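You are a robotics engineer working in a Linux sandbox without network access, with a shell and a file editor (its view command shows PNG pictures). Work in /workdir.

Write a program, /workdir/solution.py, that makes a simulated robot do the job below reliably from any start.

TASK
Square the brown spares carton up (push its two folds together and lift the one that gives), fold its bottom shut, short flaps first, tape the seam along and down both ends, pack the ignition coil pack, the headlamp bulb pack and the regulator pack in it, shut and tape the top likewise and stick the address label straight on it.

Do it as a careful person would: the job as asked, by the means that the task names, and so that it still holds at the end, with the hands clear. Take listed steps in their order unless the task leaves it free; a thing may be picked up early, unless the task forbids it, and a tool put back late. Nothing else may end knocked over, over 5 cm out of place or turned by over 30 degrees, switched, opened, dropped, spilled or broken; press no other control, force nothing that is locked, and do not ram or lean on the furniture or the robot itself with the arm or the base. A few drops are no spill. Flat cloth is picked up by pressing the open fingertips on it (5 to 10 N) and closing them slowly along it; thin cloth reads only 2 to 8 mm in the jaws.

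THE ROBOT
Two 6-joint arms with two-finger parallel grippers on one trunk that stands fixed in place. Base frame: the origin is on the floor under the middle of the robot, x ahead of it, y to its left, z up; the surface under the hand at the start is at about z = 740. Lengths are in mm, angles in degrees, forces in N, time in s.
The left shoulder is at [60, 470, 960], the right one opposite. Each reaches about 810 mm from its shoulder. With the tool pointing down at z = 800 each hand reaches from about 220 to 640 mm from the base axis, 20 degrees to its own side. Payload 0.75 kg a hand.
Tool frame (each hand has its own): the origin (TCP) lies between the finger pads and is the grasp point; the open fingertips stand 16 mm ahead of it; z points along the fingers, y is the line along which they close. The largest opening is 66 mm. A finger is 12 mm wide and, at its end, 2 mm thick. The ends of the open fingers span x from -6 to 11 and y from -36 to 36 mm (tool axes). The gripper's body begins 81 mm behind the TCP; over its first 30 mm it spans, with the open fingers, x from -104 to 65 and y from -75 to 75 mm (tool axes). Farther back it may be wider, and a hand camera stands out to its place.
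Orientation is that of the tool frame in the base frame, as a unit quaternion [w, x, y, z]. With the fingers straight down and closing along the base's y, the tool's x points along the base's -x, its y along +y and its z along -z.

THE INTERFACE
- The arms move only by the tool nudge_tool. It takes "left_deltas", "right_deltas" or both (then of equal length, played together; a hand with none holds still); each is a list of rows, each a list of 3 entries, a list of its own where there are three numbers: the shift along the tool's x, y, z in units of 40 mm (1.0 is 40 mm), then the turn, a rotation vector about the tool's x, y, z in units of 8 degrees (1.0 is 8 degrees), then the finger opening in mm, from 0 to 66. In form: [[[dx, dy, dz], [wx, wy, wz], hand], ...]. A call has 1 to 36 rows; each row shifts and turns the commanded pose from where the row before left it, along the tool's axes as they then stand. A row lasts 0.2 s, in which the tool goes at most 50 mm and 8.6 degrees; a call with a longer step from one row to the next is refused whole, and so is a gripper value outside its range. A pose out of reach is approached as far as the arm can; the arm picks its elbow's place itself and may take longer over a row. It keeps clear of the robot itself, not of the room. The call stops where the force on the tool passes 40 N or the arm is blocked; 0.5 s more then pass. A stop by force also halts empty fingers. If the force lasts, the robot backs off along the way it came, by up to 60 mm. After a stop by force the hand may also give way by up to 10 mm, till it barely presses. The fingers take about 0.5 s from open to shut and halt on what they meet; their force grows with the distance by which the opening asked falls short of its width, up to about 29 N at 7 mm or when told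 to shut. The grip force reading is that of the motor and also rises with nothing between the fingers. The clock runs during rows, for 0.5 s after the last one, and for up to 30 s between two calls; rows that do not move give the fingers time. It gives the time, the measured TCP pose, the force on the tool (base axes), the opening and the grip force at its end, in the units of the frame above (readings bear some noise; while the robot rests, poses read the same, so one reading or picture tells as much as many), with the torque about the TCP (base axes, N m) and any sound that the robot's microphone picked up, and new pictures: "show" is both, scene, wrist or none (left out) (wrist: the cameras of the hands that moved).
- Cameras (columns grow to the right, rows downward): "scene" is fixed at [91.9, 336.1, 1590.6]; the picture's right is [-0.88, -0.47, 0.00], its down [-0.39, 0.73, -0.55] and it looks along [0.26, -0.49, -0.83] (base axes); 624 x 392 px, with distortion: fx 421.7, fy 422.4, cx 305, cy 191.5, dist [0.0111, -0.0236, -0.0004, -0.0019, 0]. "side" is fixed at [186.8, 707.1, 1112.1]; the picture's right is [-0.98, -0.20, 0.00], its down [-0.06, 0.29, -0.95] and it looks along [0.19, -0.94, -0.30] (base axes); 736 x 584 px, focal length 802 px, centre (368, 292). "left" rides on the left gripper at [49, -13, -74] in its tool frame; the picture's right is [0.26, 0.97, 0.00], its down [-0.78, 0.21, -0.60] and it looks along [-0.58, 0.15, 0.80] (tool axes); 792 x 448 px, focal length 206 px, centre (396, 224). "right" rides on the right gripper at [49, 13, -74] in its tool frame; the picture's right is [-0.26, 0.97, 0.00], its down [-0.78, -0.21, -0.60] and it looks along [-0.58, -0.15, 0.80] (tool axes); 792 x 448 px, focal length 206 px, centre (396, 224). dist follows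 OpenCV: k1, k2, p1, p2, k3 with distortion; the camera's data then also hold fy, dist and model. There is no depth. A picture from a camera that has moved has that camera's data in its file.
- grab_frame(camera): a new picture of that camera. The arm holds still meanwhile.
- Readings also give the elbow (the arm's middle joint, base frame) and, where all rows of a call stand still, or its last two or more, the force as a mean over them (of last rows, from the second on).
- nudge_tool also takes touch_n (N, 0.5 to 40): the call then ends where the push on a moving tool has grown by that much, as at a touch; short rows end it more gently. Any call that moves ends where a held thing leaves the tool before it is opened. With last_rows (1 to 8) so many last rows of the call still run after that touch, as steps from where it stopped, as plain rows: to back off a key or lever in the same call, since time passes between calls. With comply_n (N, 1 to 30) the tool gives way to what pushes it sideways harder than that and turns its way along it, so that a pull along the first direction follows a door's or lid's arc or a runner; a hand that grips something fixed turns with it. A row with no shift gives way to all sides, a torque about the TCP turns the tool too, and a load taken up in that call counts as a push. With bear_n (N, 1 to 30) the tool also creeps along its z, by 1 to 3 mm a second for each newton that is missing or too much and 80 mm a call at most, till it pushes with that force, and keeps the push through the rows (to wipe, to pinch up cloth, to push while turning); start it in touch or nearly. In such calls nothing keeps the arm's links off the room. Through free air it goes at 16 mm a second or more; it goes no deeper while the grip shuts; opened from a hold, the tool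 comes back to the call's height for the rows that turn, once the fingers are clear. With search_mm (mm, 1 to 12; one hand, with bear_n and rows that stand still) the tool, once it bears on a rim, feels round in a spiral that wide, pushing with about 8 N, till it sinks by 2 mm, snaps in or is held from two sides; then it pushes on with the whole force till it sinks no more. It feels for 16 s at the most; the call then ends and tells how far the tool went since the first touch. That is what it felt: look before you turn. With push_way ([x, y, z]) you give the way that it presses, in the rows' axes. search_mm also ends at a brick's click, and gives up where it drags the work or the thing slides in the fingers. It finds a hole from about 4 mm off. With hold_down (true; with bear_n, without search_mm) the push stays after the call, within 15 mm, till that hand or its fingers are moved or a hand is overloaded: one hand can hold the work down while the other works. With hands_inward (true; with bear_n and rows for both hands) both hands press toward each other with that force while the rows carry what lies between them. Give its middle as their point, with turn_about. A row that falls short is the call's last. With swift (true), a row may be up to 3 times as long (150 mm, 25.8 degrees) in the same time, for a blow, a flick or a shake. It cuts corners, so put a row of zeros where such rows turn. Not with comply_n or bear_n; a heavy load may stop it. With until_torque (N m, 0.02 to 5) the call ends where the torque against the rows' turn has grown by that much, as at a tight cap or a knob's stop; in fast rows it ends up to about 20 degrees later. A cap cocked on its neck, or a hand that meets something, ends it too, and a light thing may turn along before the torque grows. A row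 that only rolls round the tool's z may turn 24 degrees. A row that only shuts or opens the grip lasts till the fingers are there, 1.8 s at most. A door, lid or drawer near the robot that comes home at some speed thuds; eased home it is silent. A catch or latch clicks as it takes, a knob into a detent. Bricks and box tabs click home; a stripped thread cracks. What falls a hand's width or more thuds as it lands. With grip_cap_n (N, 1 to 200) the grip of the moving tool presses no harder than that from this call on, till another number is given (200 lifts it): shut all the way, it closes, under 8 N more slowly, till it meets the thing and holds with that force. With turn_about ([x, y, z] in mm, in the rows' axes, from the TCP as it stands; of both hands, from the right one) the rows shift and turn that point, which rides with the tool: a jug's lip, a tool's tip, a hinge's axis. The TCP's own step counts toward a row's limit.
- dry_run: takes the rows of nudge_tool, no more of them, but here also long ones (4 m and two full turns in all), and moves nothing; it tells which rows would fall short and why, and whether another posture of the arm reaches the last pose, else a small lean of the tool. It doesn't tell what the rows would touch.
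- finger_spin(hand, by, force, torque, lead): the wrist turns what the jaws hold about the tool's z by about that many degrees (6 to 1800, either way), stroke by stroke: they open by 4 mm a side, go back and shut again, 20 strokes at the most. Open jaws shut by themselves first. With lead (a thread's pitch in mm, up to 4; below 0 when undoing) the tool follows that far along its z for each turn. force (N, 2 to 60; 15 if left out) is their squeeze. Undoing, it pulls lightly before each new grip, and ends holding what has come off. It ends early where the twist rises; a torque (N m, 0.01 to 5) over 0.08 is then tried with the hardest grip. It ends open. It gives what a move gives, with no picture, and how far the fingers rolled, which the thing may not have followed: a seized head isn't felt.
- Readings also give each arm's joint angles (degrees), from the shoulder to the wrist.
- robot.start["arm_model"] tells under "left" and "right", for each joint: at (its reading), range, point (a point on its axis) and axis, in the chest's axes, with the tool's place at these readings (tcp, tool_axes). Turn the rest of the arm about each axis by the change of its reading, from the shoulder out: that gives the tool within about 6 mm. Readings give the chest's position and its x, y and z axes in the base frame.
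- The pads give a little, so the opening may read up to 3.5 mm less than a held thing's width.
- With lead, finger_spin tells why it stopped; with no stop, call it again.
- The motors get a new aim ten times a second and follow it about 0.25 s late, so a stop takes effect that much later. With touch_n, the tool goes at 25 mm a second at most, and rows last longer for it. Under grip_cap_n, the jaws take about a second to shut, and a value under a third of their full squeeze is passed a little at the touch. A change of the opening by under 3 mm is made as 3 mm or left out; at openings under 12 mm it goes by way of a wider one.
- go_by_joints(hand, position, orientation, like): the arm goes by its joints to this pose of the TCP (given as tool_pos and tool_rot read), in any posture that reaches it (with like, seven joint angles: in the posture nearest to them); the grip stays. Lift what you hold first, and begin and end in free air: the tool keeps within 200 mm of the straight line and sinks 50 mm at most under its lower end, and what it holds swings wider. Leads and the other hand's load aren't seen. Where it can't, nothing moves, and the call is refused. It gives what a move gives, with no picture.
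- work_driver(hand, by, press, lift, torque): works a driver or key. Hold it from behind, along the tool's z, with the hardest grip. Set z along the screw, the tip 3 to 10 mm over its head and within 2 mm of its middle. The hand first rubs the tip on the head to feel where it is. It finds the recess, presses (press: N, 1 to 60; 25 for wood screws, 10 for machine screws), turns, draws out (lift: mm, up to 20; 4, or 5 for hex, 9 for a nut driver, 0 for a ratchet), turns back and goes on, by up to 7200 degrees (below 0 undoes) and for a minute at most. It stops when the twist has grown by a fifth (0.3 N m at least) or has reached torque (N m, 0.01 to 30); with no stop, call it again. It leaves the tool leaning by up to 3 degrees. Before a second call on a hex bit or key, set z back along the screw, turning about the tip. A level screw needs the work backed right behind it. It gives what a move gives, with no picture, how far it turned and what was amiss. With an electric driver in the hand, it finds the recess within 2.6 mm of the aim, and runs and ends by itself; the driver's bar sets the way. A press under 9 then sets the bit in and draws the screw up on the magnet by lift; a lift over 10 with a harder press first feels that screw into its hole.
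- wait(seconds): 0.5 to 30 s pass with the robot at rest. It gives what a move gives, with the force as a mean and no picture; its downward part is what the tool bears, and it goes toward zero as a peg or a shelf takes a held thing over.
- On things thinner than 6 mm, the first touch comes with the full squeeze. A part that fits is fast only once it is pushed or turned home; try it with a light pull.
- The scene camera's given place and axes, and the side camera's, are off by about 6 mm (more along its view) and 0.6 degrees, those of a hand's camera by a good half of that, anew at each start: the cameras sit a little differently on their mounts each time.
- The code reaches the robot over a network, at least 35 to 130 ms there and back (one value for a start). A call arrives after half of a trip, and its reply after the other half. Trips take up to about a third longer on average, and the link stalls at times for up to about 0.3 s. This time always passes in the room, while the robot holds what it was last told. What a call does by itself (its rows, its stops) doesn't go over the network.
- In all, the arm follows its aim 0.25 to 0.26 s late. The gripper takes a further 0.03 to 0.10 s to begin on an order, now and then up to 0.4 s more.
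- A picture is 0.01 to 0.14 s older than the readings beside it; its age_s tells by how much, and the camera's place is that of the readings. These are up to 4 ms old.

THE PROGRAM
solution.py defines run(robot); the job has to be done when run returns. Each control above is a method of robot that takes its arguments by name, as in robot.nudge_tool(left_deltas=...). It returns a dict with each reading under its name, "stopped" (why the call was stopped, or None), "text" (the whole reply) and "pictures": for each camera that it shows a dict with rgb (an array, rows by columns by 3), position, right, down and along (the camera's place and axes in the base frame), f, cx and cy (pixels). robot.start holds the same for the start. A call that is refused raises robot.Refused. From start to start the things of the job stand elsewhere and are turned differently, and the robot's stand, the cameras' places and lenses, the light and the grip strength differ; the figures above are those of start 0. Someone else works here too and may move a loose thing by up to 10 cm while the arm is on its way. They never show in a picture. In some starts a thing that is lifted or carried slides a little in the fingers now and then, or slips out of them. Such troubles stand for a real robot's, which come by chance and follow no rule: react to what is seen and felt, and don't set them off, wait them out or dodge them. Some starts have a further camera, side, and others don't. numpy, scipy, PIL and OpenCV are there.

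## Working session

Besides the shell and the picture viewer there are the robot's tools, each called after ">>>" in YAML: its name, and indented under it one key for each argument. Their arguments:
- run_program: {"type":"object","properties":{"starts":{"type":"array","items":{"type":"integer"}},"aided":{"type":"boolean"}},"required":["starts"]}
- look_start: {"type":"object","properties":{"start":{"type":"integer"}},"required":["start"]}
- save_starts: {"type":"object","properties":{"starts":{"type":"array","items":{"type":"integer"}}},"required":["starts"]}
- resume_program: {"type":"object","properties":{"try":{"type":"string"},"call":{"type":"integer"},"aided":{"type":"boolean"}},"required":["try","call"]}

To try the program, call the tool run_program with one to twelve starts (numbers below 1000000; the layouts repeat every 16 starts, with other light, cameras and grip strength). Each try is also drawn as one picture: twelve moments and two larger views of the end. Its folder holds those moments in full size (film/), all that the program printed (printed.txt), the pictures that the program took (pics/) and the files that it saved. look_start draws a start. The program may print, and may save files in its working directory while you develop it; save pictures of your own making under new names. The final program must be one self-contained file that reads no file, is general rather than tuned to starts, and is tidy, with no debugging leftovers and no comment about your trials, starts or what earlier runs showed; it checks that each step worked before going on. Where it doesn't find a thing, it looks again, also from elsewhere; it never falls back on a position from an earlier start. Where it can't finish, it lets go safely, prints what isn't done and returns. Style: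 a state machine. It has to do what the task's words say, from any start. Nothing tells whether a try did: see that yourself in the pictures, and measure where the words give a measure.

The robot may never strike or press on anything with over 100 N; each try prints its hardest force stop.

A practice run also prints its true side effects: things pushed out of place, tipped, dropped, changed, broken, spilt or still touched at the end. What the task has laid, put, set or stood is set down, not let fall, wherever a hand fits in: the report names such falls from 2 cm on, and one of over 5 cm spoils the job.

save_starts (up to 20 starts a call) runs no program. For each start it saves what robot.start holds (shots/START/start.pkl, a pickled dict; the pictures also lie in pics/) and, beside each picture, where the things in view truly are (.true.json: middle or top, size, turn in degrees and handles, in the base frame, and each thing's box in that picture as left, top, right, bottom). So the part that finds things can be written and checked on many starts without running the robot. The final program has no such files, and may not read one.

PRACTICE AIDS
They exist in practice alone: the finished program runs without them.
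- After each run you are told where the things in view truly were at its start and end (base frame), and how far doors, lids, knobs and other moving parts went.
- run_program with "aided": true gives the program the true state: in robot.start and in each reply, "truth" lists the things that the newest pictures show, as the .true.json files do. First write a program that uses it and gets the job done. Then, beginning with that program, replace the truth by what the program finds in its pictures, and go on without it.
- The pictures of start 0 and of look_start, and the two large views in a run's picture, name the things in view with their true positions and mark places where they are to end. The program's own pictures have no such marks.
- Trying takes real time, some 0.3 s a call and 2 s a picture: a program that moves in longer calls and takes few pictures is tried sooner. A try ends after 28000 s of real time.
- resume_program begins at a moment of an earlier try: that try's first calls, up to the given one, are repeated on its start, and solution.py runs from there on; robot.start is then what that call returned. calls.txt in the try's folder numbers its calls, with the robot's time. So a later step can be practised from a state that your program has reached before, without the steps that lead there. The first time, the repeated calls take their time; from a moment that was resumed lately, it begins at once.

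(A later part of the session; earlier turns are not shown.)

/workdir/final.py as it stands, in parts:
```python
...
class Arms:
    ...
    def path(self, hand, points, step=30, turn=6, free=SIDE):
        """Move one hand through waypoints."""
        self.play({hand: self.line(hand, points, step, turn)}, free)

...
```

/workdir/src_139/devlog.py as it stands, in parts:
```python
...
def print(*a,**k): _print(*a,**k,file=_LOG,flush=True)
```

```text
truly, parts that move: brown spares carton left bottom flap turns from 90 (shut) to 0 (open) degrees: 0 at the start, 0 to 172 on the way, 89.7 at the end; brown spares carton front bottom flap turns from 90 (shut) to 0 (open) degrees: 0 at the start, 0 to 90.5 on the way, 90 at the end; brown spares carton left wall turns from 90 (shut) to 0 (open) degrees: 2 at the start, 2 to 135 on the way, 87.6 at the end; brown spares carton back bottom flap turns from 90 (shut) to 0 (open) degrees: 0 at the start, -8 to 90.5 on the way, 90 at the end; brown spares carton back wall turns from 90 (shut) to 0 (open) degrees: 178 at the start, 45 to 178 on the way, 92.4 at the end; brown spares carton left top flap turns from 90 (shut) to 0 (open) degrees: 0 at the start, 0 to 172 on the way, 94.1 at the end; brown spares carton front top flap turns from 90 (shut) to 0 (open) degrees: 0 at the start, -0.6 to 90.5 on the way, 90.3 at the end; brown spares carton right bottom flap turns from 90 (shut) to 0 (open) degrees: -0 at the start, -0 to 172 on the way, 89.9 at the end
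The job is done.

start 97: the program ran to its end; ended at 947 s after 473 calls; force stops 0; side effects: none; picture: runs/140_start97/film.png
truly, at the start (base frame, mm): brown spares carton middle [440.0, -146.0, 742.0], turned -103.0 degrees; ignition coil pack middle [372.0, 278.0, 770.0], turned -84.0 degrees; brown spares carton inside top [397.0, -136.0, 818.0], turned -103.0 degrees; headlamp bulb pack middle [339.0, 166.0, 771.0], turned -84.0 degrees; regulator pack middle [429.0, 176.0, 767.0], turned -84.0 degrees; address label middle [545.0, 183.0, 815.0], turned -94.0 degrees; brown spares carton front bottom flap middle [354.0, -127.0, 742.0], turned to 0.0 degrees (shut 90.0, open 0.0); brown spares carton left bottom flap middle [365.0, -93.0, 748.0], turned to 0.0 degrees (shut 90.0, open 0.0); brown spares carton back bottom flap middle [321.0, -273.0, 751.0], turned to 0.0 degrees (shut 90.0, open 0.0); brown spares carton left wall middle [448.0, -112.0, 748.0], turned to 2.0 degrees (shut 90.0, open 0.0); brown spares carton back wall middle [407.0, -293.0, 751.0], turned to 178.0 degrees (shut 90.0, open 0.0); brown spares carton right bottom flap middle [317.0, -308.0, 744.0], turned to -0.0 degrees (shut 90.0, open 0.0); brown spares carton front top flap middle [527.0, -166.0, 742.0], turned to 0.0 degrees (shut 90.0, open 0.0); brown spares carton left top flap middle [531.0, -131.0, 748.0], turned to 0.0 degrees (shut 90.0, open 0.0); brown spares carton back top flap middle [494.0, -312.0, 751.0], turned to 0.0 degrees (shut 90.0, open 0.0); small goods board middle [379.0, 211.0, 744.0], turned -84.0 degrees
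truly, at the end (base frame, mm): brown spares carton middle [319.0, -245.0, 792.0], turned 131.0 degrees; ignition coil pack middle [364.0, -165.0, 767.0], turned 132.0 degrees; brown spares carton inside top [377.0, -194.0, 748.0], turned 131.0 degrees; headlamp bulb pack middle [407.0, -193.0, 768.0], turned 43.0 degrees; regulator pack middle [391.0, -176.0, 808.0], turned -136.0 degrees; address label middle [404.0, -169.0, 845.0], turned -139.0 degrees; brown spares carton front top flap middle [348.0, -219.0, 843.0], turned to 90.3 degrees (shut 90.0, open 0.0); brown spares carton left top flap middle [423.0, -248.0, 836.0], turned to 95.3 degrees (shut 90.0, open 0.0); brown spares carton left wall middle [449.0, -275.0, 792.0], turned to 87.4 degrees (shut 90.0, open 0.0); red tape gun middle [505.0, -499.0, 769.0], turned 20.0 degrees; brown spares carton back top flap middle [402.0, -163.0, 843.0], turned to 90.3 degrees (shut 90.0, open 0.0); brown spares carton right top flap middle [327.0, -135.0, 839.0], turned to 90.8 degrees (shut 90.0, open 0.0); brown spares carton front bottom flap middle [348.0, -219.0, 742.0], turned to 90.0 degrees (shut 90.0, open 0.0); brown spares carton left bottom flap middle [422.0, -248.0, 745.0], turned to 89.7 degrees (shut 90.0, open 0.0); small goods board middle [379.0, 211.0, 744.0], turned -84.0 degrees
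truly, parts that move: brown spares carton front bottom flap turns from 90 (shut) to 0 (open) degrees: 0 at the start, -0.1 to 90.5 on the way, 90 at the end; brown spares carton left bottom flap turns from 90 (shut) to 0 (open) degrees: 0 at the start, 0 to 172 on the way, 89.7 at the end; brown spares carton back bottom flap turns from 90 (shut) to 0 (open) degrees: 0 at the start, -8.6 to 90.5 on the way, 90 at the end; brown spares carton left wall turns from 90 (shut) to 0 (open) degrees: 2 at the start, 2 to 135 on the way, 87.4 at the end; brown spares carton back wall turns from 90 (shut) to 0 (open) degrees: 178 at the start, 45 to 178 on the way, 92.6 at the end; brown spares carton right bottom flap turns from 90 (shut) to 0 (open) degrees: -0 at the start, -0 to 172 on the way, 89.7 at the end; brown spares carton front top flap turns from 90 (shut) to 0 (open) degrees: 0 at the start, -1.2 to 90.5 on the way, 90.3 at the end; brown spares carton left top flap turns from 90 (shut) to 0 (open) degrees: 0 at the start, 0 to 172 on the way, 95.3 at the end
The job is done.

start 98: the program ran to its end; ended at 907 s after 455 calls; force stops 0; side effects: none; picture: runs/140_start98/film.png
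truly, at the start (base frame, mm): brown spares carton middle [412.0, -101.0, 742.0], turned -97.0 degrees; ignition coil pack middle [395.0, 219.0, 770.0], turned -92.0 degrees; brown spares carton inside top [367.0, -96.0, 818.0], turned -97.0 degrees; headlamp bulb pack middle [345.0, 113.0, 771.0], turned -92.0 degrees; regulator pack middle [435.0, 109.0, 767.0], turned -92.0 degrees; address label middle [591.0, 197.0, 815.0], turned -118.0 degrees; brown spares carton back bottom flap middle [305.0, -239.0, 751.0], turned to 0.0 degrees (shut 90.0, open 0.0); brown spares carton front bottom flap middle [324.0, -90.0, 742.0], turned to 0.0 degrees (shut 90.0, open 0.0); brown spares carton left bottom flap middle [332.0, -56.0, 748.0], turned to 0.0 degrees (shut 90.0, open 0.0); brown spares carton back wall middle [393.0, -250.0, 751.0], turned to 178.0 degrees (shut 90.0, open 0.0); small goods board middle [392.0, 151.0, 744.0], turned -92.0 degrees; brown spares carton left wall middle [416.0, -66.0, 748.0], turned to 2.0 degrees (shut 90.0, open 0.0); brown spares carton right bottom flap middle [305.0, -274.0, 744.0], turned to -0.0 degrees (shut 90.0, open 0.0); brown spares carton back top flap middle [482.0, -261.0, 751.0], turned to 0.0 degrees (shut 90.0, open 0.0); brown spares carton front top flap middle [500.0, -112.0, 742.0], turned to 0.0 degrees (shut 90.0, open 0.0); brown spares carton left top flap middle [500.0, -77.0, 748.0], turned to 0.0 degrees (shut 90.0, open 0.0)
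truly, at the end (base frame, mm): brown spares carton middle [319.0, -243.0, 792.0], turned 132.0 degrees; ignition coil pack middle [359.0, -164.0, 767.0], turned 134.0 degrees; headlamp bulb pack middle [405.0, -191.0, 768.0], turned -137.0 degrees; regulator pack middle [390.0, -175.0, 807.0], turned 45.0 degrees; address label middle [403.0, -165.0, 845.0], turned -138.0 degrees; brown spares carton front top flap middle [347.0, -217.0, 843.0], turned to 90.3 degrees (shut 90.0, open 0.0); brown spares carton left top flap middle [422.0, -245.0, 836.0], turned to 94.8 degrees (shut 90.0, open 0.0); red tape gun middle [475.0, -525.0, 769.0], turned 16.0 degrees; brown spares carton left wall middle [449.0, -272.0, 792.0], turned to 87.4 degrees (shut 90.0, open 0.0); brown spares carton back top flap middle [400.0, -161.0, 843.0], turned to 90.4 degrees (shut 90.0, open 0.0); brown spares carton right top flap middle [325.0, -133.0, 836.0], turned to 94.5 degrees (shut 90.0, open 0.0); brown spares carton front bottom flap middle [347.0, -217.0, 742.0], turned to 90.0 degrees (shut 90.0, open 0.0); brown spares carton left bottom flap middle [422.0, -245.0, 745.0], turned to 89.7 degrees (shut 90.0, open 0.0); brown spares carton right wall middle [299.0, -106.0, 792.0], turned to 87.4 degrees (shut 90.0, open 0.0)
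truly, parts that move: brown spares carton back bottom flap turns from 90 (shut) to 0 (open) degrees: 0 at the start, -8.9 to 90.4 on the way, 90 at the end; brown spares carton front bottom flap turns from 90 (shut) to 0 (open) degrees: 0 at the start, -0.2 to 90.5 on the way, 90 at the end; brown spares carton left bottom flap turns from 90 (shut) to 0 (open) degrees: 0 at the start, 0 to 172 on the way, 89.7 at the end; brown spares carton back wall turns from 90 (shut) to 0 (open) degrees: 178 at the start, 45 to 178 on the way, 92.6 at the end; brown spares carton left wall turns from 90 (shut) to 0 (open) degrees: 2 at the start, 2 to 135 on the way, 87.4 at the end; brown spares carton right bottom flap turns from 90 (shut) to 0 (open) degrees: -0 at the start, -0 to 172 on the way, 89.7 at the end; brown spares carton back top flap turns from 90 (shut) to 0 (open) degrees: 0 at the start, -3.3 to 90.4 on the way, 90.4 at the end; brown spares carton front top flap turns from 90 (shut) to 0 (open) degrees: 0 at the start, -0.2 to 90.5 on the way, 90.3 at the end
The job is done.

start 99: the program ran to its end; ended at 890 s after 457 calls; force stops 0; side effects: none; picture: runs/140_start99/film.png
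truly, at the start (base frame, mm): brown spares carton middle [432.0, -141.0, 742.0], turned -85.0 degrees; ignition coil pack middle [382.0, 248.0, 770.0], turned -90.0 degrees; brown spares carton inside top [388.0, -145.0, 818.0], turned -85.0 degrees; headlamp bulb pack middle [337.0, 140.0, 771.0], turned -90.0 degrees; regulator pack middle [427.0, 140.0, 767.0], turned -90.0 degrees; address label middle [590.0, 170.0, 815.0], turned -83.0 degrees; brown spares carton left bottom flap middle [345.0, -113.0, 748.0], turned to 0.0 degrees (shut 90.0, open 0.0); brown spares carton front bottom flap middle [344.0, -149.0, 742.0], turned to 0.0 degrees (shut 90.0, open 0.0); brown spares carton left wall middle [430.0, -106.0, 748.0], turned to 2.0 degrees (shut 90.0, open 0.0); brown spares carton back bottom flap middle [356.0, -298.0, 751.0], turned to 0.0 degrees (shut 90.0, open 0.0); brown spares carton back wall middle [445.0, -291.0, 751.0], turned to 178.0 degrees (shut 90.0, open 0.0); small goods board middle [382.0, 180.0, 744.0], turned -90.0 degrees; brown spares carton left top flap middle [514.0, -99.0, 748.0], turned to 0.0 degrees (shut 90.0, open 0.0); brown spares carton front top flap middle [521.0, -134.0, 742.0], turned to 0.0 degrees (shut 90.0, open 0.0); brown spares carton back top flap middle [533.0, -283.0, 751.0], turned to 0.0 degrees (shut 90.0, open 0.0)
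truly, at the end (base frame, mm): brown spares carton middle [315.0, -246.0, 792.0], turned 130.0 degrees; ignition coil pack middle [358.0, -171.0, 767.0], turned 131.0 degrees; brown spares carton inside top [374.0, -197.0, 748.0], turned 130.0 degrees; headlamp bulb pack middle [403.0, -198.0, 768.0], turned 41.0 degrees; regulator pack middle [387.0, -177.0, 808.0], turned -137.0 degrees; address label middle [400.0, -173.0, 845.0], turned -140.0 degrees; brown spares carton front top flap middle [344.0, -222.0, 843.0], turned to 90.3 degrees (shut 90.0, open 0.0); brown spares carton left top flap middle [418.0, -252.0, 836.0], turned to 94.6 degrees (shut 90.0, open 0.0); red tape gun middle [438.0, -548.0, 769.0], turned 8.0 degrees; brown spares carton left wall middle [444.0, -280.0, 792.0], turned to 87.4 degrees (shut 90.0, open 0.0); brown spares carton back top flap middle [399.0, -167.0, 843.0], turned to 90.3 degrees (shut 90.0, open 0.0); brown spares carton right top flap middle [326.0, -137.0, 837.0], turned to 93.2 degrees (shut 90.0, open 0.0); brown spares carton front bottom flap middle [344.0, -222.0, 742.0], turned to 90.0 degrees (shut 90.0, open 0.0); brown spares carton left bottom flap middle [418.0, -252.0, 745.0], turned to 89.7 degrees (shut 90.0, open 0.0); small goods board middle [382.0, 180.0, 744.0], turned -90.0 degrees
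truly, parts that move: brown spares carton left bottom flap turns from 90 (shut) to 0 (open) degrees: 0 at the start, 0 to 172 on the way, 89.7 at the end; brown spares carton front bottom flap turns from 90 (shut) to 0 (open) degrees: 0 at the start, -0.6 to 90.4 on the way, 90 at the end; brown spares carton left wall turns from 90 (shut) to 0 (open) degrees: 2 at the start, 2 to 135 on the way, 87.4 at the end; brown spares carton back bottom flap turns from 90 (shut) to 0 (open) degrees: 0 at the start, -8.9 to 90.4 on the way, 90 at the end; brown spares carton back wall turns from 90 (shut) to 0 (open) degrees: 178 at the start, 45 to 178 on the way, 92.6 at the end; brown spares carton left top flap turns from 90 (shut) to 0 (open) degrees: 0 at the start, 0 to 172 on the way, 94.6 at the end; brown spares carton front top flap turns from 90 (shut) to 0 (open) degrees: 0 at the start, -1.5 to 90.5 on the way, 90.3 at the end; brown spares carton back top flap turns from 90 (shut) to 0 (open) degrees: 0 at the start, -3.8 to 90.4 on the way, 90.3 at the end
The job is done.

start 100: the program ran to its end; ended at 929 s after 482 calls; force stops 0; side effects: none; picture: runs/140_start100/film.png
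truly, at the start (base frame, mm): brown spares carton middle [420.0, -65.0, 742.0], turned -81.0 degrees; ignition coil pack middle [370.0, 322.0, 770.0], turned -104.0 degrees; brown spares carton inside top [376.0, -72.0, 818.0], turned -81.0 degrees; headlamp bulb pack middle [300.0, 229.0, 771.0], turned -104.0 degrees; regulator pack middle [387.0, 207.0, 767.0], turned -104.0 degrees; address label middle [534.0, 213.0, 815.0], turned -111.0 degrees; small goods board middle [353.0, 256.0, 744.0], turned -104.0 degrees; label feeder middle [558.0, 204.0, 777.0], turned -111.0 degrees; brown spares carton left bottom flap middle [331.0, -44.0, 748.0], turned to 0.0 degrees (shut 90.0, open 0.0); brown spares carton front bottom flap middle [333.0, -79.0, 742.0], turned to 0.0 degrees (shut 90.0, open 0.0); brown spares carton left wall middle [415.0, -31.0, 748.0], turned to 2.0 degrees (shut 90.0, open 0.0); brown spares carton left top flap middle [499.0, -18.0, 748.0], turned to 0.0 degrees (shut 90.0, open 0.0); brown spares carton back bottom flap middle [355.0, -227.0, 751.0], turned to 0.0 degrees (shut 90.0, open 0.0); brown spares carton front top flap middle [508.0, -52.0, 742.0], turned to 0.0 degrees (shut 90.0, open 0.0); brown spares carton back wall middle [443.0, -214.0, 751.0], turned to 178.0 degrees (shut 90.0, open 0.0); brown spares carton back top flap middle [531.0, -200.0, 751.0], turned to 0.0 degrees (shut 90.0, open 0.0)
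truly, at the end (base frame, mm): brown spares carton middle [330.0, -240.0, 792.0], turned 133.0 degrees; ignition coil pack middle [373.0, -157.0, 767.0], turned -47.0 degrees; brown spares carton inside top [386.0, -187.0, 748.0], turned 133.0 degrees; headlamp bulb pack middle [411.0, -189.0, 768.0], turned -137.0 degrees; regulator pack middle [398.0, -168.0, 808.0], turned -135.0 degrees; address label middle [413.0, -164.0, 845.0], turned -137.0 degrees; red tape gun middle [425.0, -451.0, 769.0], turned 14.0 degrees; brown spares carton front top flap middle [357.0, -214.0, 843.0], turned to 90.6 degrees (shut 90.0, open 0.0); brown spares carton left top flap middle [435.0, -241.0, 831.0], turned to 102.7 degrees (shut 90.0, open 0.0); small goods board middle [353.0, 256.0, 744.0], turned -104.0 degrees; brown spares carton left wall middle [461.0, -267.0, 792.0], turned to 88.2 degrees (shut 90.0, open 0.0); brown spares carton back top flap middle [411.0, -157.0, 843.0], turned to 90.4 degrees (shut 90.0, open 0.0); brown spares carton right top flap middle [334.0, -131.0, 837.0], turned to 93.5 degrees (shut 90.0, open 0.0); brown spares carton front bottom flap middle [357.0, -214.0, 742.0], turned to 90.0 degrees (shut 90.0, open 0.0); brown spares carton left bottom flap middle [434.0, -240.0, 745.0], turned to 89.7 degrees (shut 90.0, open 0.0)
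truly, parts that move: brown spares carton left bottom flap turns from 90 (shut) to 0 (open) degrees: 0 at the start, 0 to 172 on the way, 89.7 at the end; brown spares carton front bottom flap turns from 90 (shut) to 0 (open) degrees: 0 at the start, -1.6 to 90.8 on the way, 90 at the end; brown spares carton left wall turns from 90 (shut) to 0 (open) degrees: 2 at the start, 2 to 135 on the way, 88.2 at the end; brown spares carton left top flap turns from 90 (shut) to 0 (open) degrees: 0 at the start, 0 to 172 on the way, 102.7 at the end; brown spares carton back bottom flap turns from 90 (shut) to 0 (open) degrees: 0 at the start, -7.8 to 90.6 on the way, 90 at the end; brown spares carton front top flap turns from 90 (shut) to 0 (open) degrees: 0 at the start, -0.7 to 90.8 on the way, 90.6 at the end; brown spares carton back wall turns from 90 (shut) to 0 (open) degrees: 178 at the start, 45 to 178 on the way, 91.8 at the end; brown spares carton back top flap turns from 90 (shut) to 0 (open) degrees: 0 at the start, -2.7 to 90.5 on the way, 90.4 at the end
The job is done.

start 101: the program ran to its end; ended at 1016 s after 512 calls; force stops 0; side effects: none; picture: runs/140_start101/film.png
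truly, at the start (base frame, mm): brown spares carton middle [457.0, -121.0, 742.0], turned -85.0 degrees; ignition coil pack middle [398.0, 261.0, 770.0], turned -96.0 degrees; brown spares carton inside top [413.0, -125.0, 818.0], turned -85.0 degrees; headlamp bulb pack middle [342.0, 158.0, 771.0], turned -96.0 degrees; regulator pack middle [431.0, 149.0, 767.0], turned -96.0 degrees; address label middle [582.0, 211.0, 815.0], turned -98.0 degrees; brown spares carton left bottom flap middle [369.0, -94.0, 748.0], turned to 0.0 degrees (shut 90.0, open 0.0); brown spares carton front bottom flap middle [369.0, -129.0, 742.0], turned to 0.0 degrees (shut 90.0, open 0.0); small goods board middle [391.0, 193.0, 744.0], turned -96.0 degrees; brown spares carton left wall middle [454.0, -86.0, 748.0], turned to 2.0 degrees (shut 90.0, open 0.0); brown spares carton back bottom flap middle [382.0, -278.0, 751.0], turned to 0.0 degrees (shut 90.0, open 0.0); brown spares carton back wall middle [471.0, -270.0, 751.0], turned to 178.0 degrees (shut 90.0, open 0.0); brown spares carton right bottom flap middle [389.0, -313.0, 744.0], turned to -0.0 degrees (shut 90.0, open 0.0); brown spares carton left top flap middle [539.0, -78.0, 748.0], turned to 0.0 degrees (shut 90.0, open 0.0); brown spares carton front top flap middle [546.0, -113.0, 742.0], turned to 0.0 degrees (shut 90.0, open 0.0); brown spares carton right wall middle [474.0, -306.0, 744.0], turned to 2.0 degrees (shut 90.0, open 0.0)
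truly, at the end (base frame, mm): brown spares carton middle [328.0, -234.0, 792.0], turned 132.0 degrees; ignition coil pack middle [372.0, -154.0, 767.0], turned -46.0 degrees; brown spares carton inside top [385.0, -182.0, 748.0], turned 132.0 degrees; headlamp bulb pack middle [413.0, -183.0, 768.0], turned -136.0 degrees; regulator pack middle [398.0, -162.0, 808.0], turned -135.0 degrees; address label middle [413.0, -159.0, 845.0], turned -137.0 degrees; brown spares carton right top flap middle [334.0, -124.0, 837.0], turned to 92.9 degrees (shut 90.0, open 0.0); brown spares carton right wall middle [307.0, -97.0, 792.0], turned to 87.4 degrees (shut 90.0, open 0.0); brown spares carton back top flap middle [409.0, -151.0, 843.0], turned to 90.4 degrees (shut 90.0, open 0.0); small goods board middle [391.0, 193.0, 744.0], turned -96.0 degrees; brown spares carton front top flap middle [357.0, -208.0, 843.0], turned to 90.4 degrees (shut 90.0, open 0.0); brown spares carton back wall middle [437.0, -125.0, 792.0], turned to 92.6 degrees (shut 90.0, open 0.0)
truly, parts that move: brown spares carton left bottom flap turns from 90 (shut) to 0 (open) degrees: 0 at the start, 0 to 172 on the way, 89.7 at the end; brown spares carton front bottom flap turns from 90 (shut) to 0 (open) degrees: 0 at the start, 0 to 90.4 on the way, 90 at the end; brown spares carton left wall turns from 90 (shut) to 0 (open) degrees: 2 at the start, 2 to 135 on the way, 87.4 at the end; brown spares carton back bottom flap turns from 90 (shut) to 0 (open) degrees: 0 at the start, -8.6 to 90.4 on the way, 90 at the end; brown spares carton back wall turns from 90 (shut) to 0 (open) degrees: 178 at the start, 45 to 178 on the way, 92.6 at the end; brown spares carton right bottom flap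 turns from 90 (shut) to 0 (open) degrees: -0 at the start, -0 to 172 on the way, 89.9 at the end; brown spares carton left top flap turns from 90 (shut) to 0 (open) degrees: 0 at the start, 0 to 172 on the way, 96.3 at the end; brown spares carton front top flap turns from 90 (shut) to 0 (open) degrees: 0 at the start, -1.1 to 90.6 on the way, 90.4 at the end
pack: what was held has left the fingers
take_gun: what was held has left the fingers
The job is done.

start 102: the program ran to its end; ended at 912 s after 441 calls; force stops 0; side effects: none; picture: runs/140_start102/film.png
truly, at the start (base frame, mm): brown spares carton middle [407.0, -105.0, 742.0], turned -111.0 degrees; ignition coil pack middle [332.0, 248.0, 770.0], turned -90.0 degrees; brown spares carton inside top [365.0, -89.0, 818.0], turned -111.0 degrees; headlamp bulb pack middle [287.0, 140.0, 771.0], turned -90.0 degrees; regulator pack middle [377.0, 140.0, 767.0], turned -90.0 degrees; address label middle [493.0, 209.0, 815.0], turned -74.0 degrees; brown spares carton front bottom flap middle [324.0, -73.0, 742.0], turned to 0.0 degrees (shut 90.0, open 0.0); brown spares carton left bottom flap middle [340.0, -42.0, 748.0], turned to 0.0 degrees (shut 90.0, open 0.0); brown spares carton back bottom flap middle [271.0, -214.0, 751.0], turned to 0.0 degrees (shut 90.0, open 0.0); brown spares carton left wall middle [420.0, -72.0, 748.0], turned to 2.0 degrees (shut 90.0, open 0.0); brown spares carton back wall middle [354.0, -245.0, 751.0], turned to 178.0 degrees (shut 90.0, open 0.0); brown spares carton front top flap middle [490.0, -136.0, 742.0], turned to 0.0 degrees (shut 90.0, open 0.0); brown spares carton left top flap middle [499.0, -102.0, 748.0], turned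 to 0.0 degrees (shut 90.0, open 0.0); brown spares carton back top flap middle [437.0, -276.0, 751.0], turned to 0.0 degrees (shut 90.0, open 0.0); brown spares carton right top flap middle [421.0, -308.0, 744.0], turned to -0.0 degrees (shut 90.0, open 0.0); small goods board middle [332.0, 180.0, 744.0], turned -90.0 degrees
truly, at the end (base frame, mm): brown spares carton middle [329.0, -237.0, 792.0], turned 132.0 degrees; ignition coil pack middle [373.0, -156.0, 767.0], turned -47.0 degrees; brown spares carton inside top [387.0, -186.0, 748.0], turned 132.0 degrees; headlamp bulb pack middle [416.0, -189.0, 769.0], turned -138.0 degrees; regulator pack middle [405.0, -172.0, 807.0], turned -135.0 degrees; address label middle [415.0, -161.0, 845.0], turned -138.0 degrees; brown spares carton front top flap middle [358.0, -212.0, 843.0], turned to 90.4 degrees (shut 90.0, open 0.0); brown spares carton left top flap middle [433.0, -240.0, 835.0], turned to 96.0 degrees (shut 90.0, open 0.0); red tape gun middle [466.0, -532.0, 769.0], turned 31.0 degrees; brown spares carton left wall middle [459.0, -267.0, 792.0], turned to 87.4 degrees (shut 90.0, open 0.0); brown spares carton back top flap middle [411.0, -155.0, 843.0], turned to 90.5 degrees (shut 90.0, open 0.0); brown spares carton right top flap middle [336.0, -127.0, 835.0], turned to 96.5 degrees (shut 90.0, open 0.0); brown spares carton front bottom flap middle [358.0, -212.0, 742.0], turned to 90.0 degrees (shut 90.0, open 0.0); brown spares carton left bottom flap middle [432.0, -239.0, 745.0], turned to 89.7 degrees (shut 90.0, open 0.0); small goods board middle [332.0, 180.0, 744.0], turned -90.0 degrees; yellow patch lead middle [556.0, 590.0, 742.0]
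truly, parts that move: brown spares carton front bottom flap turns from 90 (shut) to 0 (open) degrees: 0 at the start, -0.1 to 90.5 on the way, 90 at the end; brown spares carton left bottom flap turns from 90 (shut) to 0 (open) degrees: 0 at the start, 0 to 172 on the way, 89.7 at the end; brown spares carton back bottom flap turns from 90 (shut) to 0 (open) degrees: 0 at the start, -9.3 to 90.5 on the way, 90 at the end; brown spares carton left wall turns from 90 (shut) to 0 (open) degrees: 2 at the start, 2 to 135 on the way, 87.4 at the end; brown spares carton back wall turns from 90 (shut) to 0 (open) degrees: 178 at the start, 45 to 178 on the way, 92.6 at the end; brown spares carton front top flap turns from 90 (shut) to 0 (open) degrees: 0 at the start, -0.2 to 90.6 on the way, 90.4 at the end; brown spares carton left top flap turns from 90 (shut) to 0 (open) degrees: 0 at the start, 0 to 172 on the way, 96 at the end; brown spares carton back top flap turns from 90 (shut) to 0 (open) degrees: 0 at the start, -2.4 to 90.5 on the way, 90.5 at the end
The job is done.
```

```bash
cd /workdir; python3 ends.py 140; cp v/m.png v/ends140.png; cat ends.py; cmp solution.py final.py && echo same; ls runs/140_start92 runs/140_start92/film; ls runs/140_start92/pics | tail -30; cat src/j4.py
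```

```text
import sys,glob,cv2,numpy as np
# ends.py RUN: last film frame of each start, cropped round the carton
ims=[]
for d in sorted(glob.glob(f'runs/{sys.argv[1]}_start*')):
    im=cv2.imread(sorted(glob.glob(d+'/film/*.png'))[-1]); h,w=im.shape[:2]; f=im.astype(float)
    m=cv2.erode(((f.min(2)>150)&(np.ptp(f,axis=2)<45)).astype('u1'),None)
    x0,y0=int(w*.35),int(h*.12); c=im[y0:y0+int(h*.68),x0:x0+int(w*.5)]; c=cv2.resize(c,(400,340),interpolation=cv2.INTER_CUBIC); cv2.putText(c,d.split('_')[-1],(3,16),0,.6,(0,255,255),2); ims.append(c)
while len(ims)%4: ims.append(ims[0]*0)
cv2.imwrite('v/m.png',np.vstack([np.hstack(ims[i:i+4]) for i in range(0,len(ims),4)]))
same
runs/140_start92:
calls.txt
film
film.png
pics
printed.txt
solution.py

runs/140_start92/film:
00_0s.png
01_65s.png
02_149s.png
03_217s.png
04_316s.png
05_400s.png
06_536s.png
07_597s.png
08_657s.png
09_768s.png
10_856s.png
11_885s.png
437_scene.json
437_scene.png
438_left.json
438_left.png
439_right.json
439_right.png
441_scene.json
441_scene.png
442_left.json
442_left.png
451_scene.json
451_scene.png
453_scene.json
453_scene.png
454_left.json
454_left.png
455_right.json
455_right.png
472_scene.json
472_scene.png
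473_left.json
473_left.png
474_right.json
474_right.png
475_scene.json
475_scene.png
476_left.json
476_left.png
477_right.json
477_right.png

GUN_GRIP=V(-80,-26.4,-3); GUN_WEIGHT=5.5
def gun_grasp(x):
    """The pose in which the right hand takes the lying gun by the front of its handle."""
    p=V(x[0],x[1],TABLE+29)+rz(np.radians(x[2]))@GUN_GRIP
    poses=[tip(p,tilted(heading(x[2]+d),15,0)) for d in(0,4,-4,8,-8,12,-12)]
    return max(poses,key=lambda w:min(4,slack('right',[w]+gun_lift(*w,x[2]))))
def gun_lift(p,R,yaw,slid=0):
    """The gun turns in the fingertips, its head on the table, until its handle bears on the hand."""
    u=heading(yaw); return [(p+u*190+(190-slid)*(Z*np.sin(t)-u*np.cos(t)),R) for t in np.radians(np.linspace(0,56,15))]
def gun_in_hand(x):
    """The gun's place and axes in the tool frame, from its three turns and three shifts in the fingers."""
    G=tilted(X,x[0],0).T@rv((x[1],0,x[2])); return Z*16-G@(GUN_GRIP+x[3:6]),G
def gun_at(rim,held,along,up,lean,push=O):
    """Waypoint that puts the roller's middle over the seam, the handle leaning toward the near end; the gun gives under a push."""
    at,G=gun_in_hand(held); l=np.radians(lean); a=rim.along*np.sin(l)-Z*np.cos(l); b=rim.along*np.cos(l)+Z*np.sin(l)
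    roller=at+G@ROLLER; R=np.column_stack([a,b,np.cross(a,b)])@G.T
    return rim.at(along,4,up)-R@roller+b*(push@b)*2.3,R,None,np.r_[push,np.cross(R@roller/1000,push)]
class Taping:
    """Working the tape gun."""
    def take_gun(s):
        A=s.arms; h='right'; x=s.places['gun']; p,R=gun_grasp(x); high=HEIGHT[s.end]+130
        A.play({h:A.over(h,p+Z*130,R,high,50)})
        s.places['gun']=seen=s.locate('tape gun',THINGS['gun'],[x],(8,8,5),('scene',h),V(*x[:2],TABLE),high); s.tell()
        if norm(seen[:2]-x[:2])>25: return 'take_gun'
        turned,red=by_handle([s.view(h)],seen); print('   handle',np.round(turned[2]),round(red,2))
        if red<.25 or norm(turned-seen)>7: raise Trouble('the handle does not lie as it should')
        p,R=gun_grasp(seen); A.path(h,[(p-R[:,2]*60,R,50)]); A.path(h,[(p-R[:,2]*25,)]); A.path(h,[(p,)],12); A.grip(h,0,12); s.tell()
        if not 14<A.opening(h)<26: raise Trouble('the handle is not in the fingers')
        s.gun_rest=s.gun_rest or (*A.pose(h),seen); A.carry(h,3); A.play({h:gun_lift(*A.pose(h),seen[2])},()); s.tell('g1',('scene',h))
        s.held=V(60,0,0,0,0,3); A.carry(h,GUN_WEIGHT,GUN.placed(*gun_in_hand(s.held)).corners()); A.shift(h,Z*25,15); A.grip(h,0,200); s.tell('g2',('scene',h))
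        return 'put_gun' if s.strip_laid else 'aim_gun'
    def find_gun(s):
        """Look for the gun all over the table."""
        def near(scene):
            p=patch([scene],RED,70,TABLE+50,GUN_AREA); return p if scene.shows(RED,p)>.3 else V(*s.places['gun'][:2],p[2])
        x,share=spot(s.look_round(near,HEIGHT[s.end]+130)[0],'gun'); print('   gun',I(x),round(share,2))
        if share>.3: s.places['gun']=x
        return 'take_gun'
    def find_gun_in_hand(s):
        """Note how the gun sits in the fingers; false if that cannot be seen."""
        A=s.arms; p,R=A.pose('right'); view=s.view('right')
        def make(x): at,G=gun_in_hand(x); return GUN.placed(p+R@at,R@G)
        held,_,share=max((fit([view],make,s.held+V(turn,0,0,slid,0,0),(6,3,3,10,1.5,6),(10,7,4,3)) for turn,slid in((0,0),(-7,0),(7,0),(0,-12),(0,12))),key=lambda f:f[2])
        print('   held',s.robot.n,np.round(held,1),round(share,2))
        if share>.35: s.held=held
        return share>.35
    def aim_gun(s):
        """Bring the gun beside the far end of the carton, and see how it sits in the fingers."""
        A=s.arms; rim=Rim(s.places['box'],s.end); s.find_gun_in_hand()
        A.play({'right':A.over('right',*gun_at(rim,s.held,185,-20,0)[:2],815),'left':A.over('left',*rim.on_both(46,0,60)[:2],rim.c[2]+80,66)}); s.tell('g3',('scene','right','side'))
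        if not s.find_gun_in_hand(): raise Trouble('the tape gun sits wrongly in the hand')
        s.find_box(4,({},{4:47,5:47}) if s.places['box'][4]>80 else({},)); s.tell(); return 'hold_flaps'
    def hold_flaps(s):
        A=s.arms; rim=Rim(s.places['box'],s.end)
        A.path('left',[rim.on_both(46,0,14)]); A.path('left',[rim.on_both(a,np.interp(a,(46,60,90),(0,10,18))) for a in np.linspace(46,90,12)],free=()); s.tell('h0',('scene','side'))
        s.places['box'][4:8]=90; return 'tape'
    def press_roller(s,rim,along,up,lean,pushes):
        """Press the roller on an end wall, harder until the tape is heard to come off the roll; gives that push."""
        way=[gun_at(rim,s.held,along,up,lean)]
        for push in pushes:
            push=-rim.along*np.sign(along)*push; s.arms.path('right',way+[gun_at(rim,s.held,along,up,lean,push)],4,3,free=()); way=[]
            if 'rip' in s.arms.now['text']: break
        return push
    def tape(s):
        A=s.arms; h='right'; rim=Rim(s.places['box'],s.end); t=-rim.along; G=lambda *w:gun_at(rim,s.held,*w)
        A.path(h,[G(165,-41,0)]); A.path(h,[G(138,-41,-3)]); s.tell()
        push=s.press_roller(rim,126,-41,-3,(6,7.5,9)); s.tell('t0',('scene','side'))
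        A.path(h,[G(126,-4,-3,push)],7,free=()); s.tell()
        A.path(h,[G(124,10,0,t*3),G(120,21,3,O),G(108,21,8,O),G(106,16,8,-Z*8)],4,3,free=()); s.tell('t1',('scene','side'))
        A.path(h,[G(-25,16,18,-Z*8)],8,free=()); s.tell('t2',('scene','side'))
        return 'tape_on'
    def tape_on(s):
        A=s.arms; h='right'; rim=Rim(s.places['box'],s.end); G=lambda *w:gun_at(rim,s.held,*w); p,R=A.goal['left']
        A.path('left',[(p,R,None,O),(p-R[:,2]*50+Z*10,),(p-R[:,2]*50+Z*10+rim.across*60,R,0)],20)
        A.play({'left':A.over('left',*rim.beside_seam(30)[:2],rim.c[2]+30)}); s.tell()
        A.path('left',[rim.beside_seam(0),rim.beside_seam(0,18)],6,free=()); s.tell('t3',('scene','side'))
        A.path(h,[G(-116,16,28,-Z*6)],8,free=()); s.tell()
        A.path(h,[G(-124,20,33,O),G(-146,16,45,O),G(-152,5,55,O)],4,3,free=()); s.find_gun_in_hand(); s.tell('t4',('scene','side',h))
        for up in(-17,-23):
            A.path(h,[G(-150,up,55,O)],4,3,free=()); up-=A.error(h)[2]+2; A.path(h,[G(-143,up,55,O)],4,3,free=()); s.tell('t5',('scene','side'))
            push=s.press_roller(rim,-130,up,55,(4,5.5,7)); gap='snap' in A.now['text']; s.tell('t6',('scene','side'))
            if gap: A.path(h,[G(-130,up+12,55,push)],4,free=()); s.tell()
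            A.path(h,[G(-130,-35,55,push-Z)],5,free=()); s.tell('t7',('scene','side'))
            if A.error(h)[2]<9: return 'cut'
            A.path(h,[G(-152,5,55,O)],4,3,free=())
        raise Trouble('the roller hangs on the edge')
    def cut(s):
        """Draw the gun away until the tape parts, then take the left hand off."""
        A=s.arms; rim=Rim(s.places['box'],s.end); G=lambda *w:gun_at(rim,s.held,*w); s.strip_laid=True
        A.path('right',[G(-150,-36,50,O)],5,3,free=())
        for far in(0,25,50):
            A.path('right',[G(-175-far/2,30+far,32,O)],10,3,free=()); s.tell()
            if 'snap' in A.now['text']: break
        A.path('left',[rim.beside_seam(0),rim.beside_seam(40)],10,free=()); return 'put_gun'
    def put_gun(s):
        """Stand the gun's head where it lay and let its handle down."""
        A=s.arms; h='right'; rim=Rim(s.places['box'],s.end); p,R,x=s.gun_rest; high=gun_lift(p,R,x[2])[-1][0]+Z*60
        A.play({'left':A.over('left',*fk('left',PARKS[0]),rim.c[2]+30,66)}); s.tell('p',('scene','side'))
        A.play({h:A.over(h,high,R,rim.c[2]+35)}); s.find_gun_in_hand(); s.tell('p0',('scene','right'))
        path=gun_lift(p,R,x[2],s.held[3])[::-1]; p=path[0][0]
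        A.path(h,[(p+Z*15,R)]); A.path(h,[(p,R)],5,free=()); s.tell('p1',('scene','right'))
        A.carry(h,2); A.grip(h,0,10); A.play({h:[(p,R,None,np.r_[-Z*2,O]) for p,R in path]},()); s.tell('p2',('scene','right'))
        A.carry(h); A.grip(h,50,200); p,R=A.goal[h]; A.path(h,[(p,R,None,O),(p-R[:,2]*60,),(p+Z*130,)],20); s.tell('p3',('scene','right'))
        s.places['gun']=x; s.gun_rest=None; return 'check_tape' if s.strip_laid else 'take_gun'
    def check_tape(s):
        """Look at the seam and both ends; a strip with a gap is taped over once."""
        A=s.arms; rim=Rim(s.places['box'],s.end); s.strip_laid=False
        poses={'left':vantage('left',rim.at(-110,0,0),230,30),'right':vantage('right',rim.at(110,0,0),190,5,95)}
        A.play({h:A.over(h,*w,rim.c[2]+60,66) for h,w in poses.items()}); rim=s.find_box(1); views={c:s.view(c) for c in('scene',*SIDE)}
        parts=(([(a,3.5) for a in range(-100,101,10)],views),([(-113.5,-z) for z in(6,12,18,24)],('scene','left')),([(113.5,-z) for z in(12,18,24,30)],('right',)))
        cover=[np.max([views[c].shows(TAPE,np.array([[rim.at(a,b,z) for b in range(-15,16,5)] for a,z in spots])).mean(1) for c in cameras],0) for spots,cameras in parts]
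        print('cover',*[I(c*9) for c in cover],sep=' | '); s.tell('c'+s.end[0],('scene','left','right'))
        if min(cover[0].min(),cover[1].min(),cover[2].mean())>.3: s.tick(f'taping the {s.end}')
        elif s.end not in s.taped_twice: s.taped_twice.add(s.end); return 'take_gun'
        return 'swing' if s.end=='bottom' else 'take_label'
```

View /workdir/v/ends140.png

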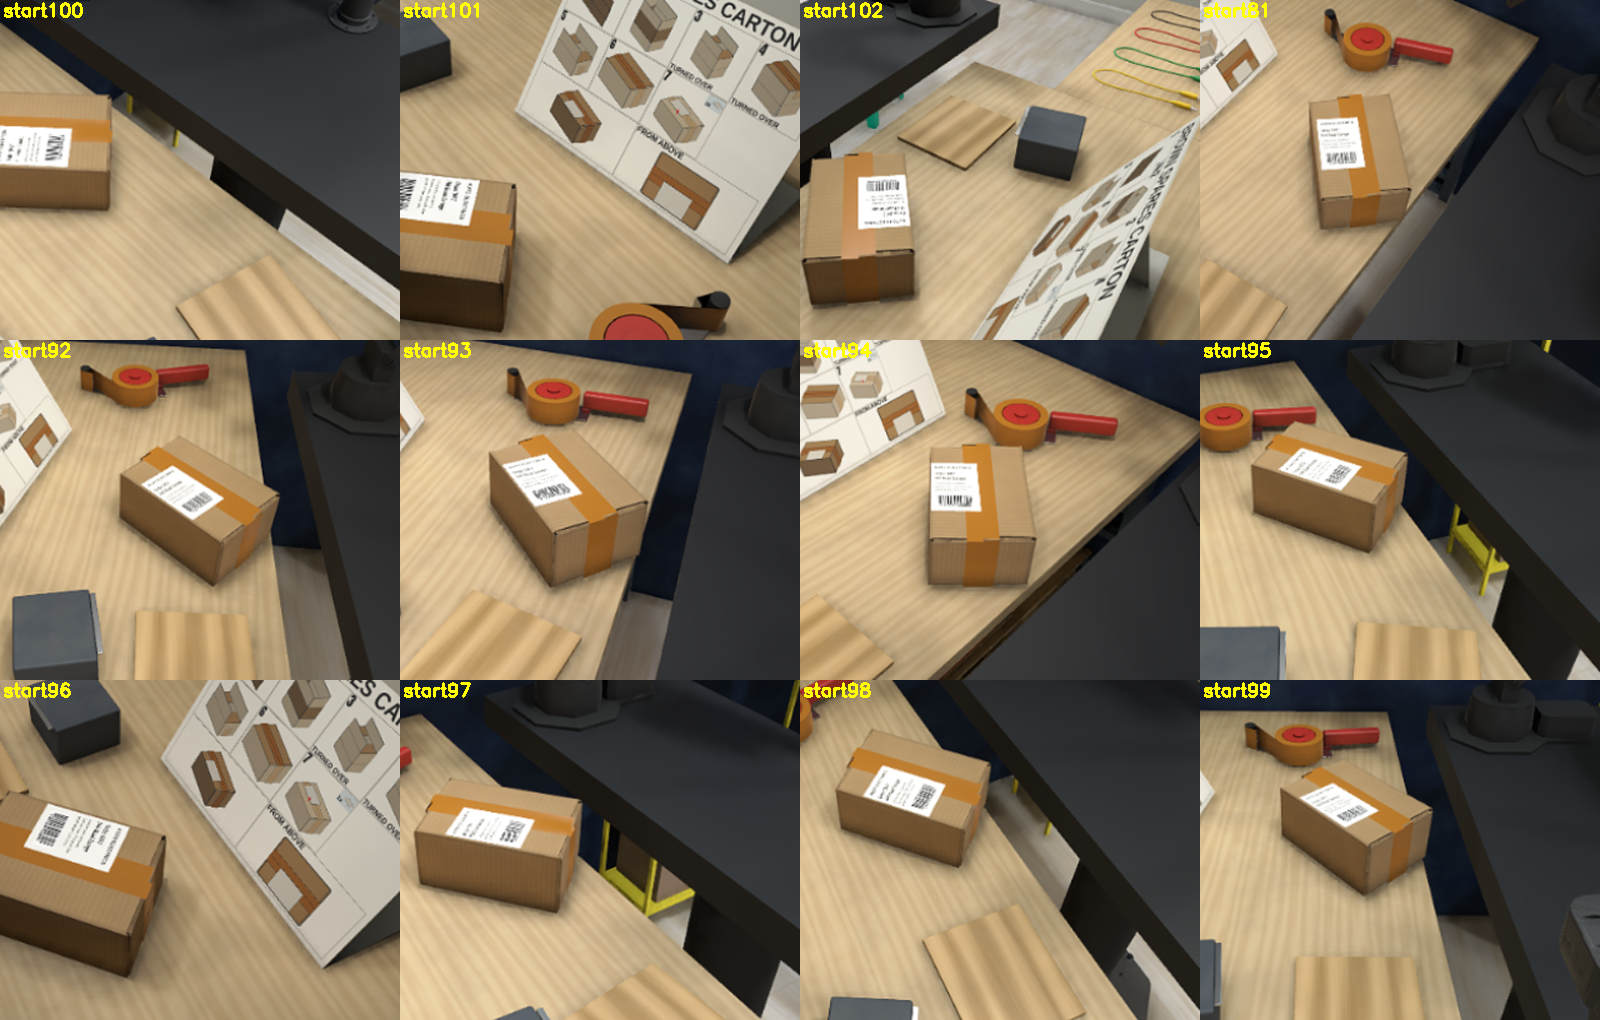

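```bash
cd /workdir && cat > ends2.py <<'E'
import sys,glob,cv2,json,os,numpy as np
rows={0:[],1:[]}
for d in sorted(glob.glob(f'runs/{sys.argv[1]}_start*'),key=lambda d:int(d.split('start')[-1])):
    P={int(os.path.basename(f).split('_')[0]):f for f in glob.glob(d+'/pics/*.png') if not os.path.basename(f).startswith('000')}
    cam=lambda n:P[n].split('_')[-1][:-4] if n in P else None
    six=[n for n in sorted(P) if [cam(n+i) for i in range(6)]==['scene','left','right']*2]
    print(d,six)
    for k,n in enumerate(six[:2]):
        ims=[]
        for i in(4,5):
            im=cv2.imread(P[n+i])[20:330,230:570]; im=np.clip((im/255.)**.7*255,0,255).astype('u1'); ims.append(cv2.resize(im,(272,248),interpolation=cv2.INTER_AREA))
        im=np.hstack(ims); cv2.putText(im,d.split('_')[-1],(3,16),0,.6,(0,255,255),2); rows[k].append(im)
for k in rows: cv2.imwrite(f'v/e{k}.png',np.vstack([np.hstack(rows[k][i:i+3]) for i in range(0,12,3)]))
E
python3 ends2.py 140; grep -n -i -E "left the tool|thud" runs/140_start*/calls.txt | cut -c1-200 | head -40; head -5 runs/140_start101/calls.txt | cut -c1-200
```

```text
runs/140_start81 [216, 485, 523]
runs/140_start92 [183, 434, 472]
runs/140_start93 [222, 457, 495]
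runs/140_start94 [200, 465, 503]
runs/140_start95 [193, 456, 494]
runs/140_start96 [181, 435, 473]
runs/140_start97 [198, 464, 502]
runs/140_start98 [194, 445, 483]
runs/140_start99 [180, 446, 484]
runs/140_start100 [206, 469, 507]
runs/140_start101 [194, 500, 538]
runs/140_start102 [179, 428, 466]
1 4.5 s nudge_tool
2 4.5 s grab_frame
3 9.6 s nudge_tool
4 9.7 s grab_frame
5 9.8 s grab_frame
```

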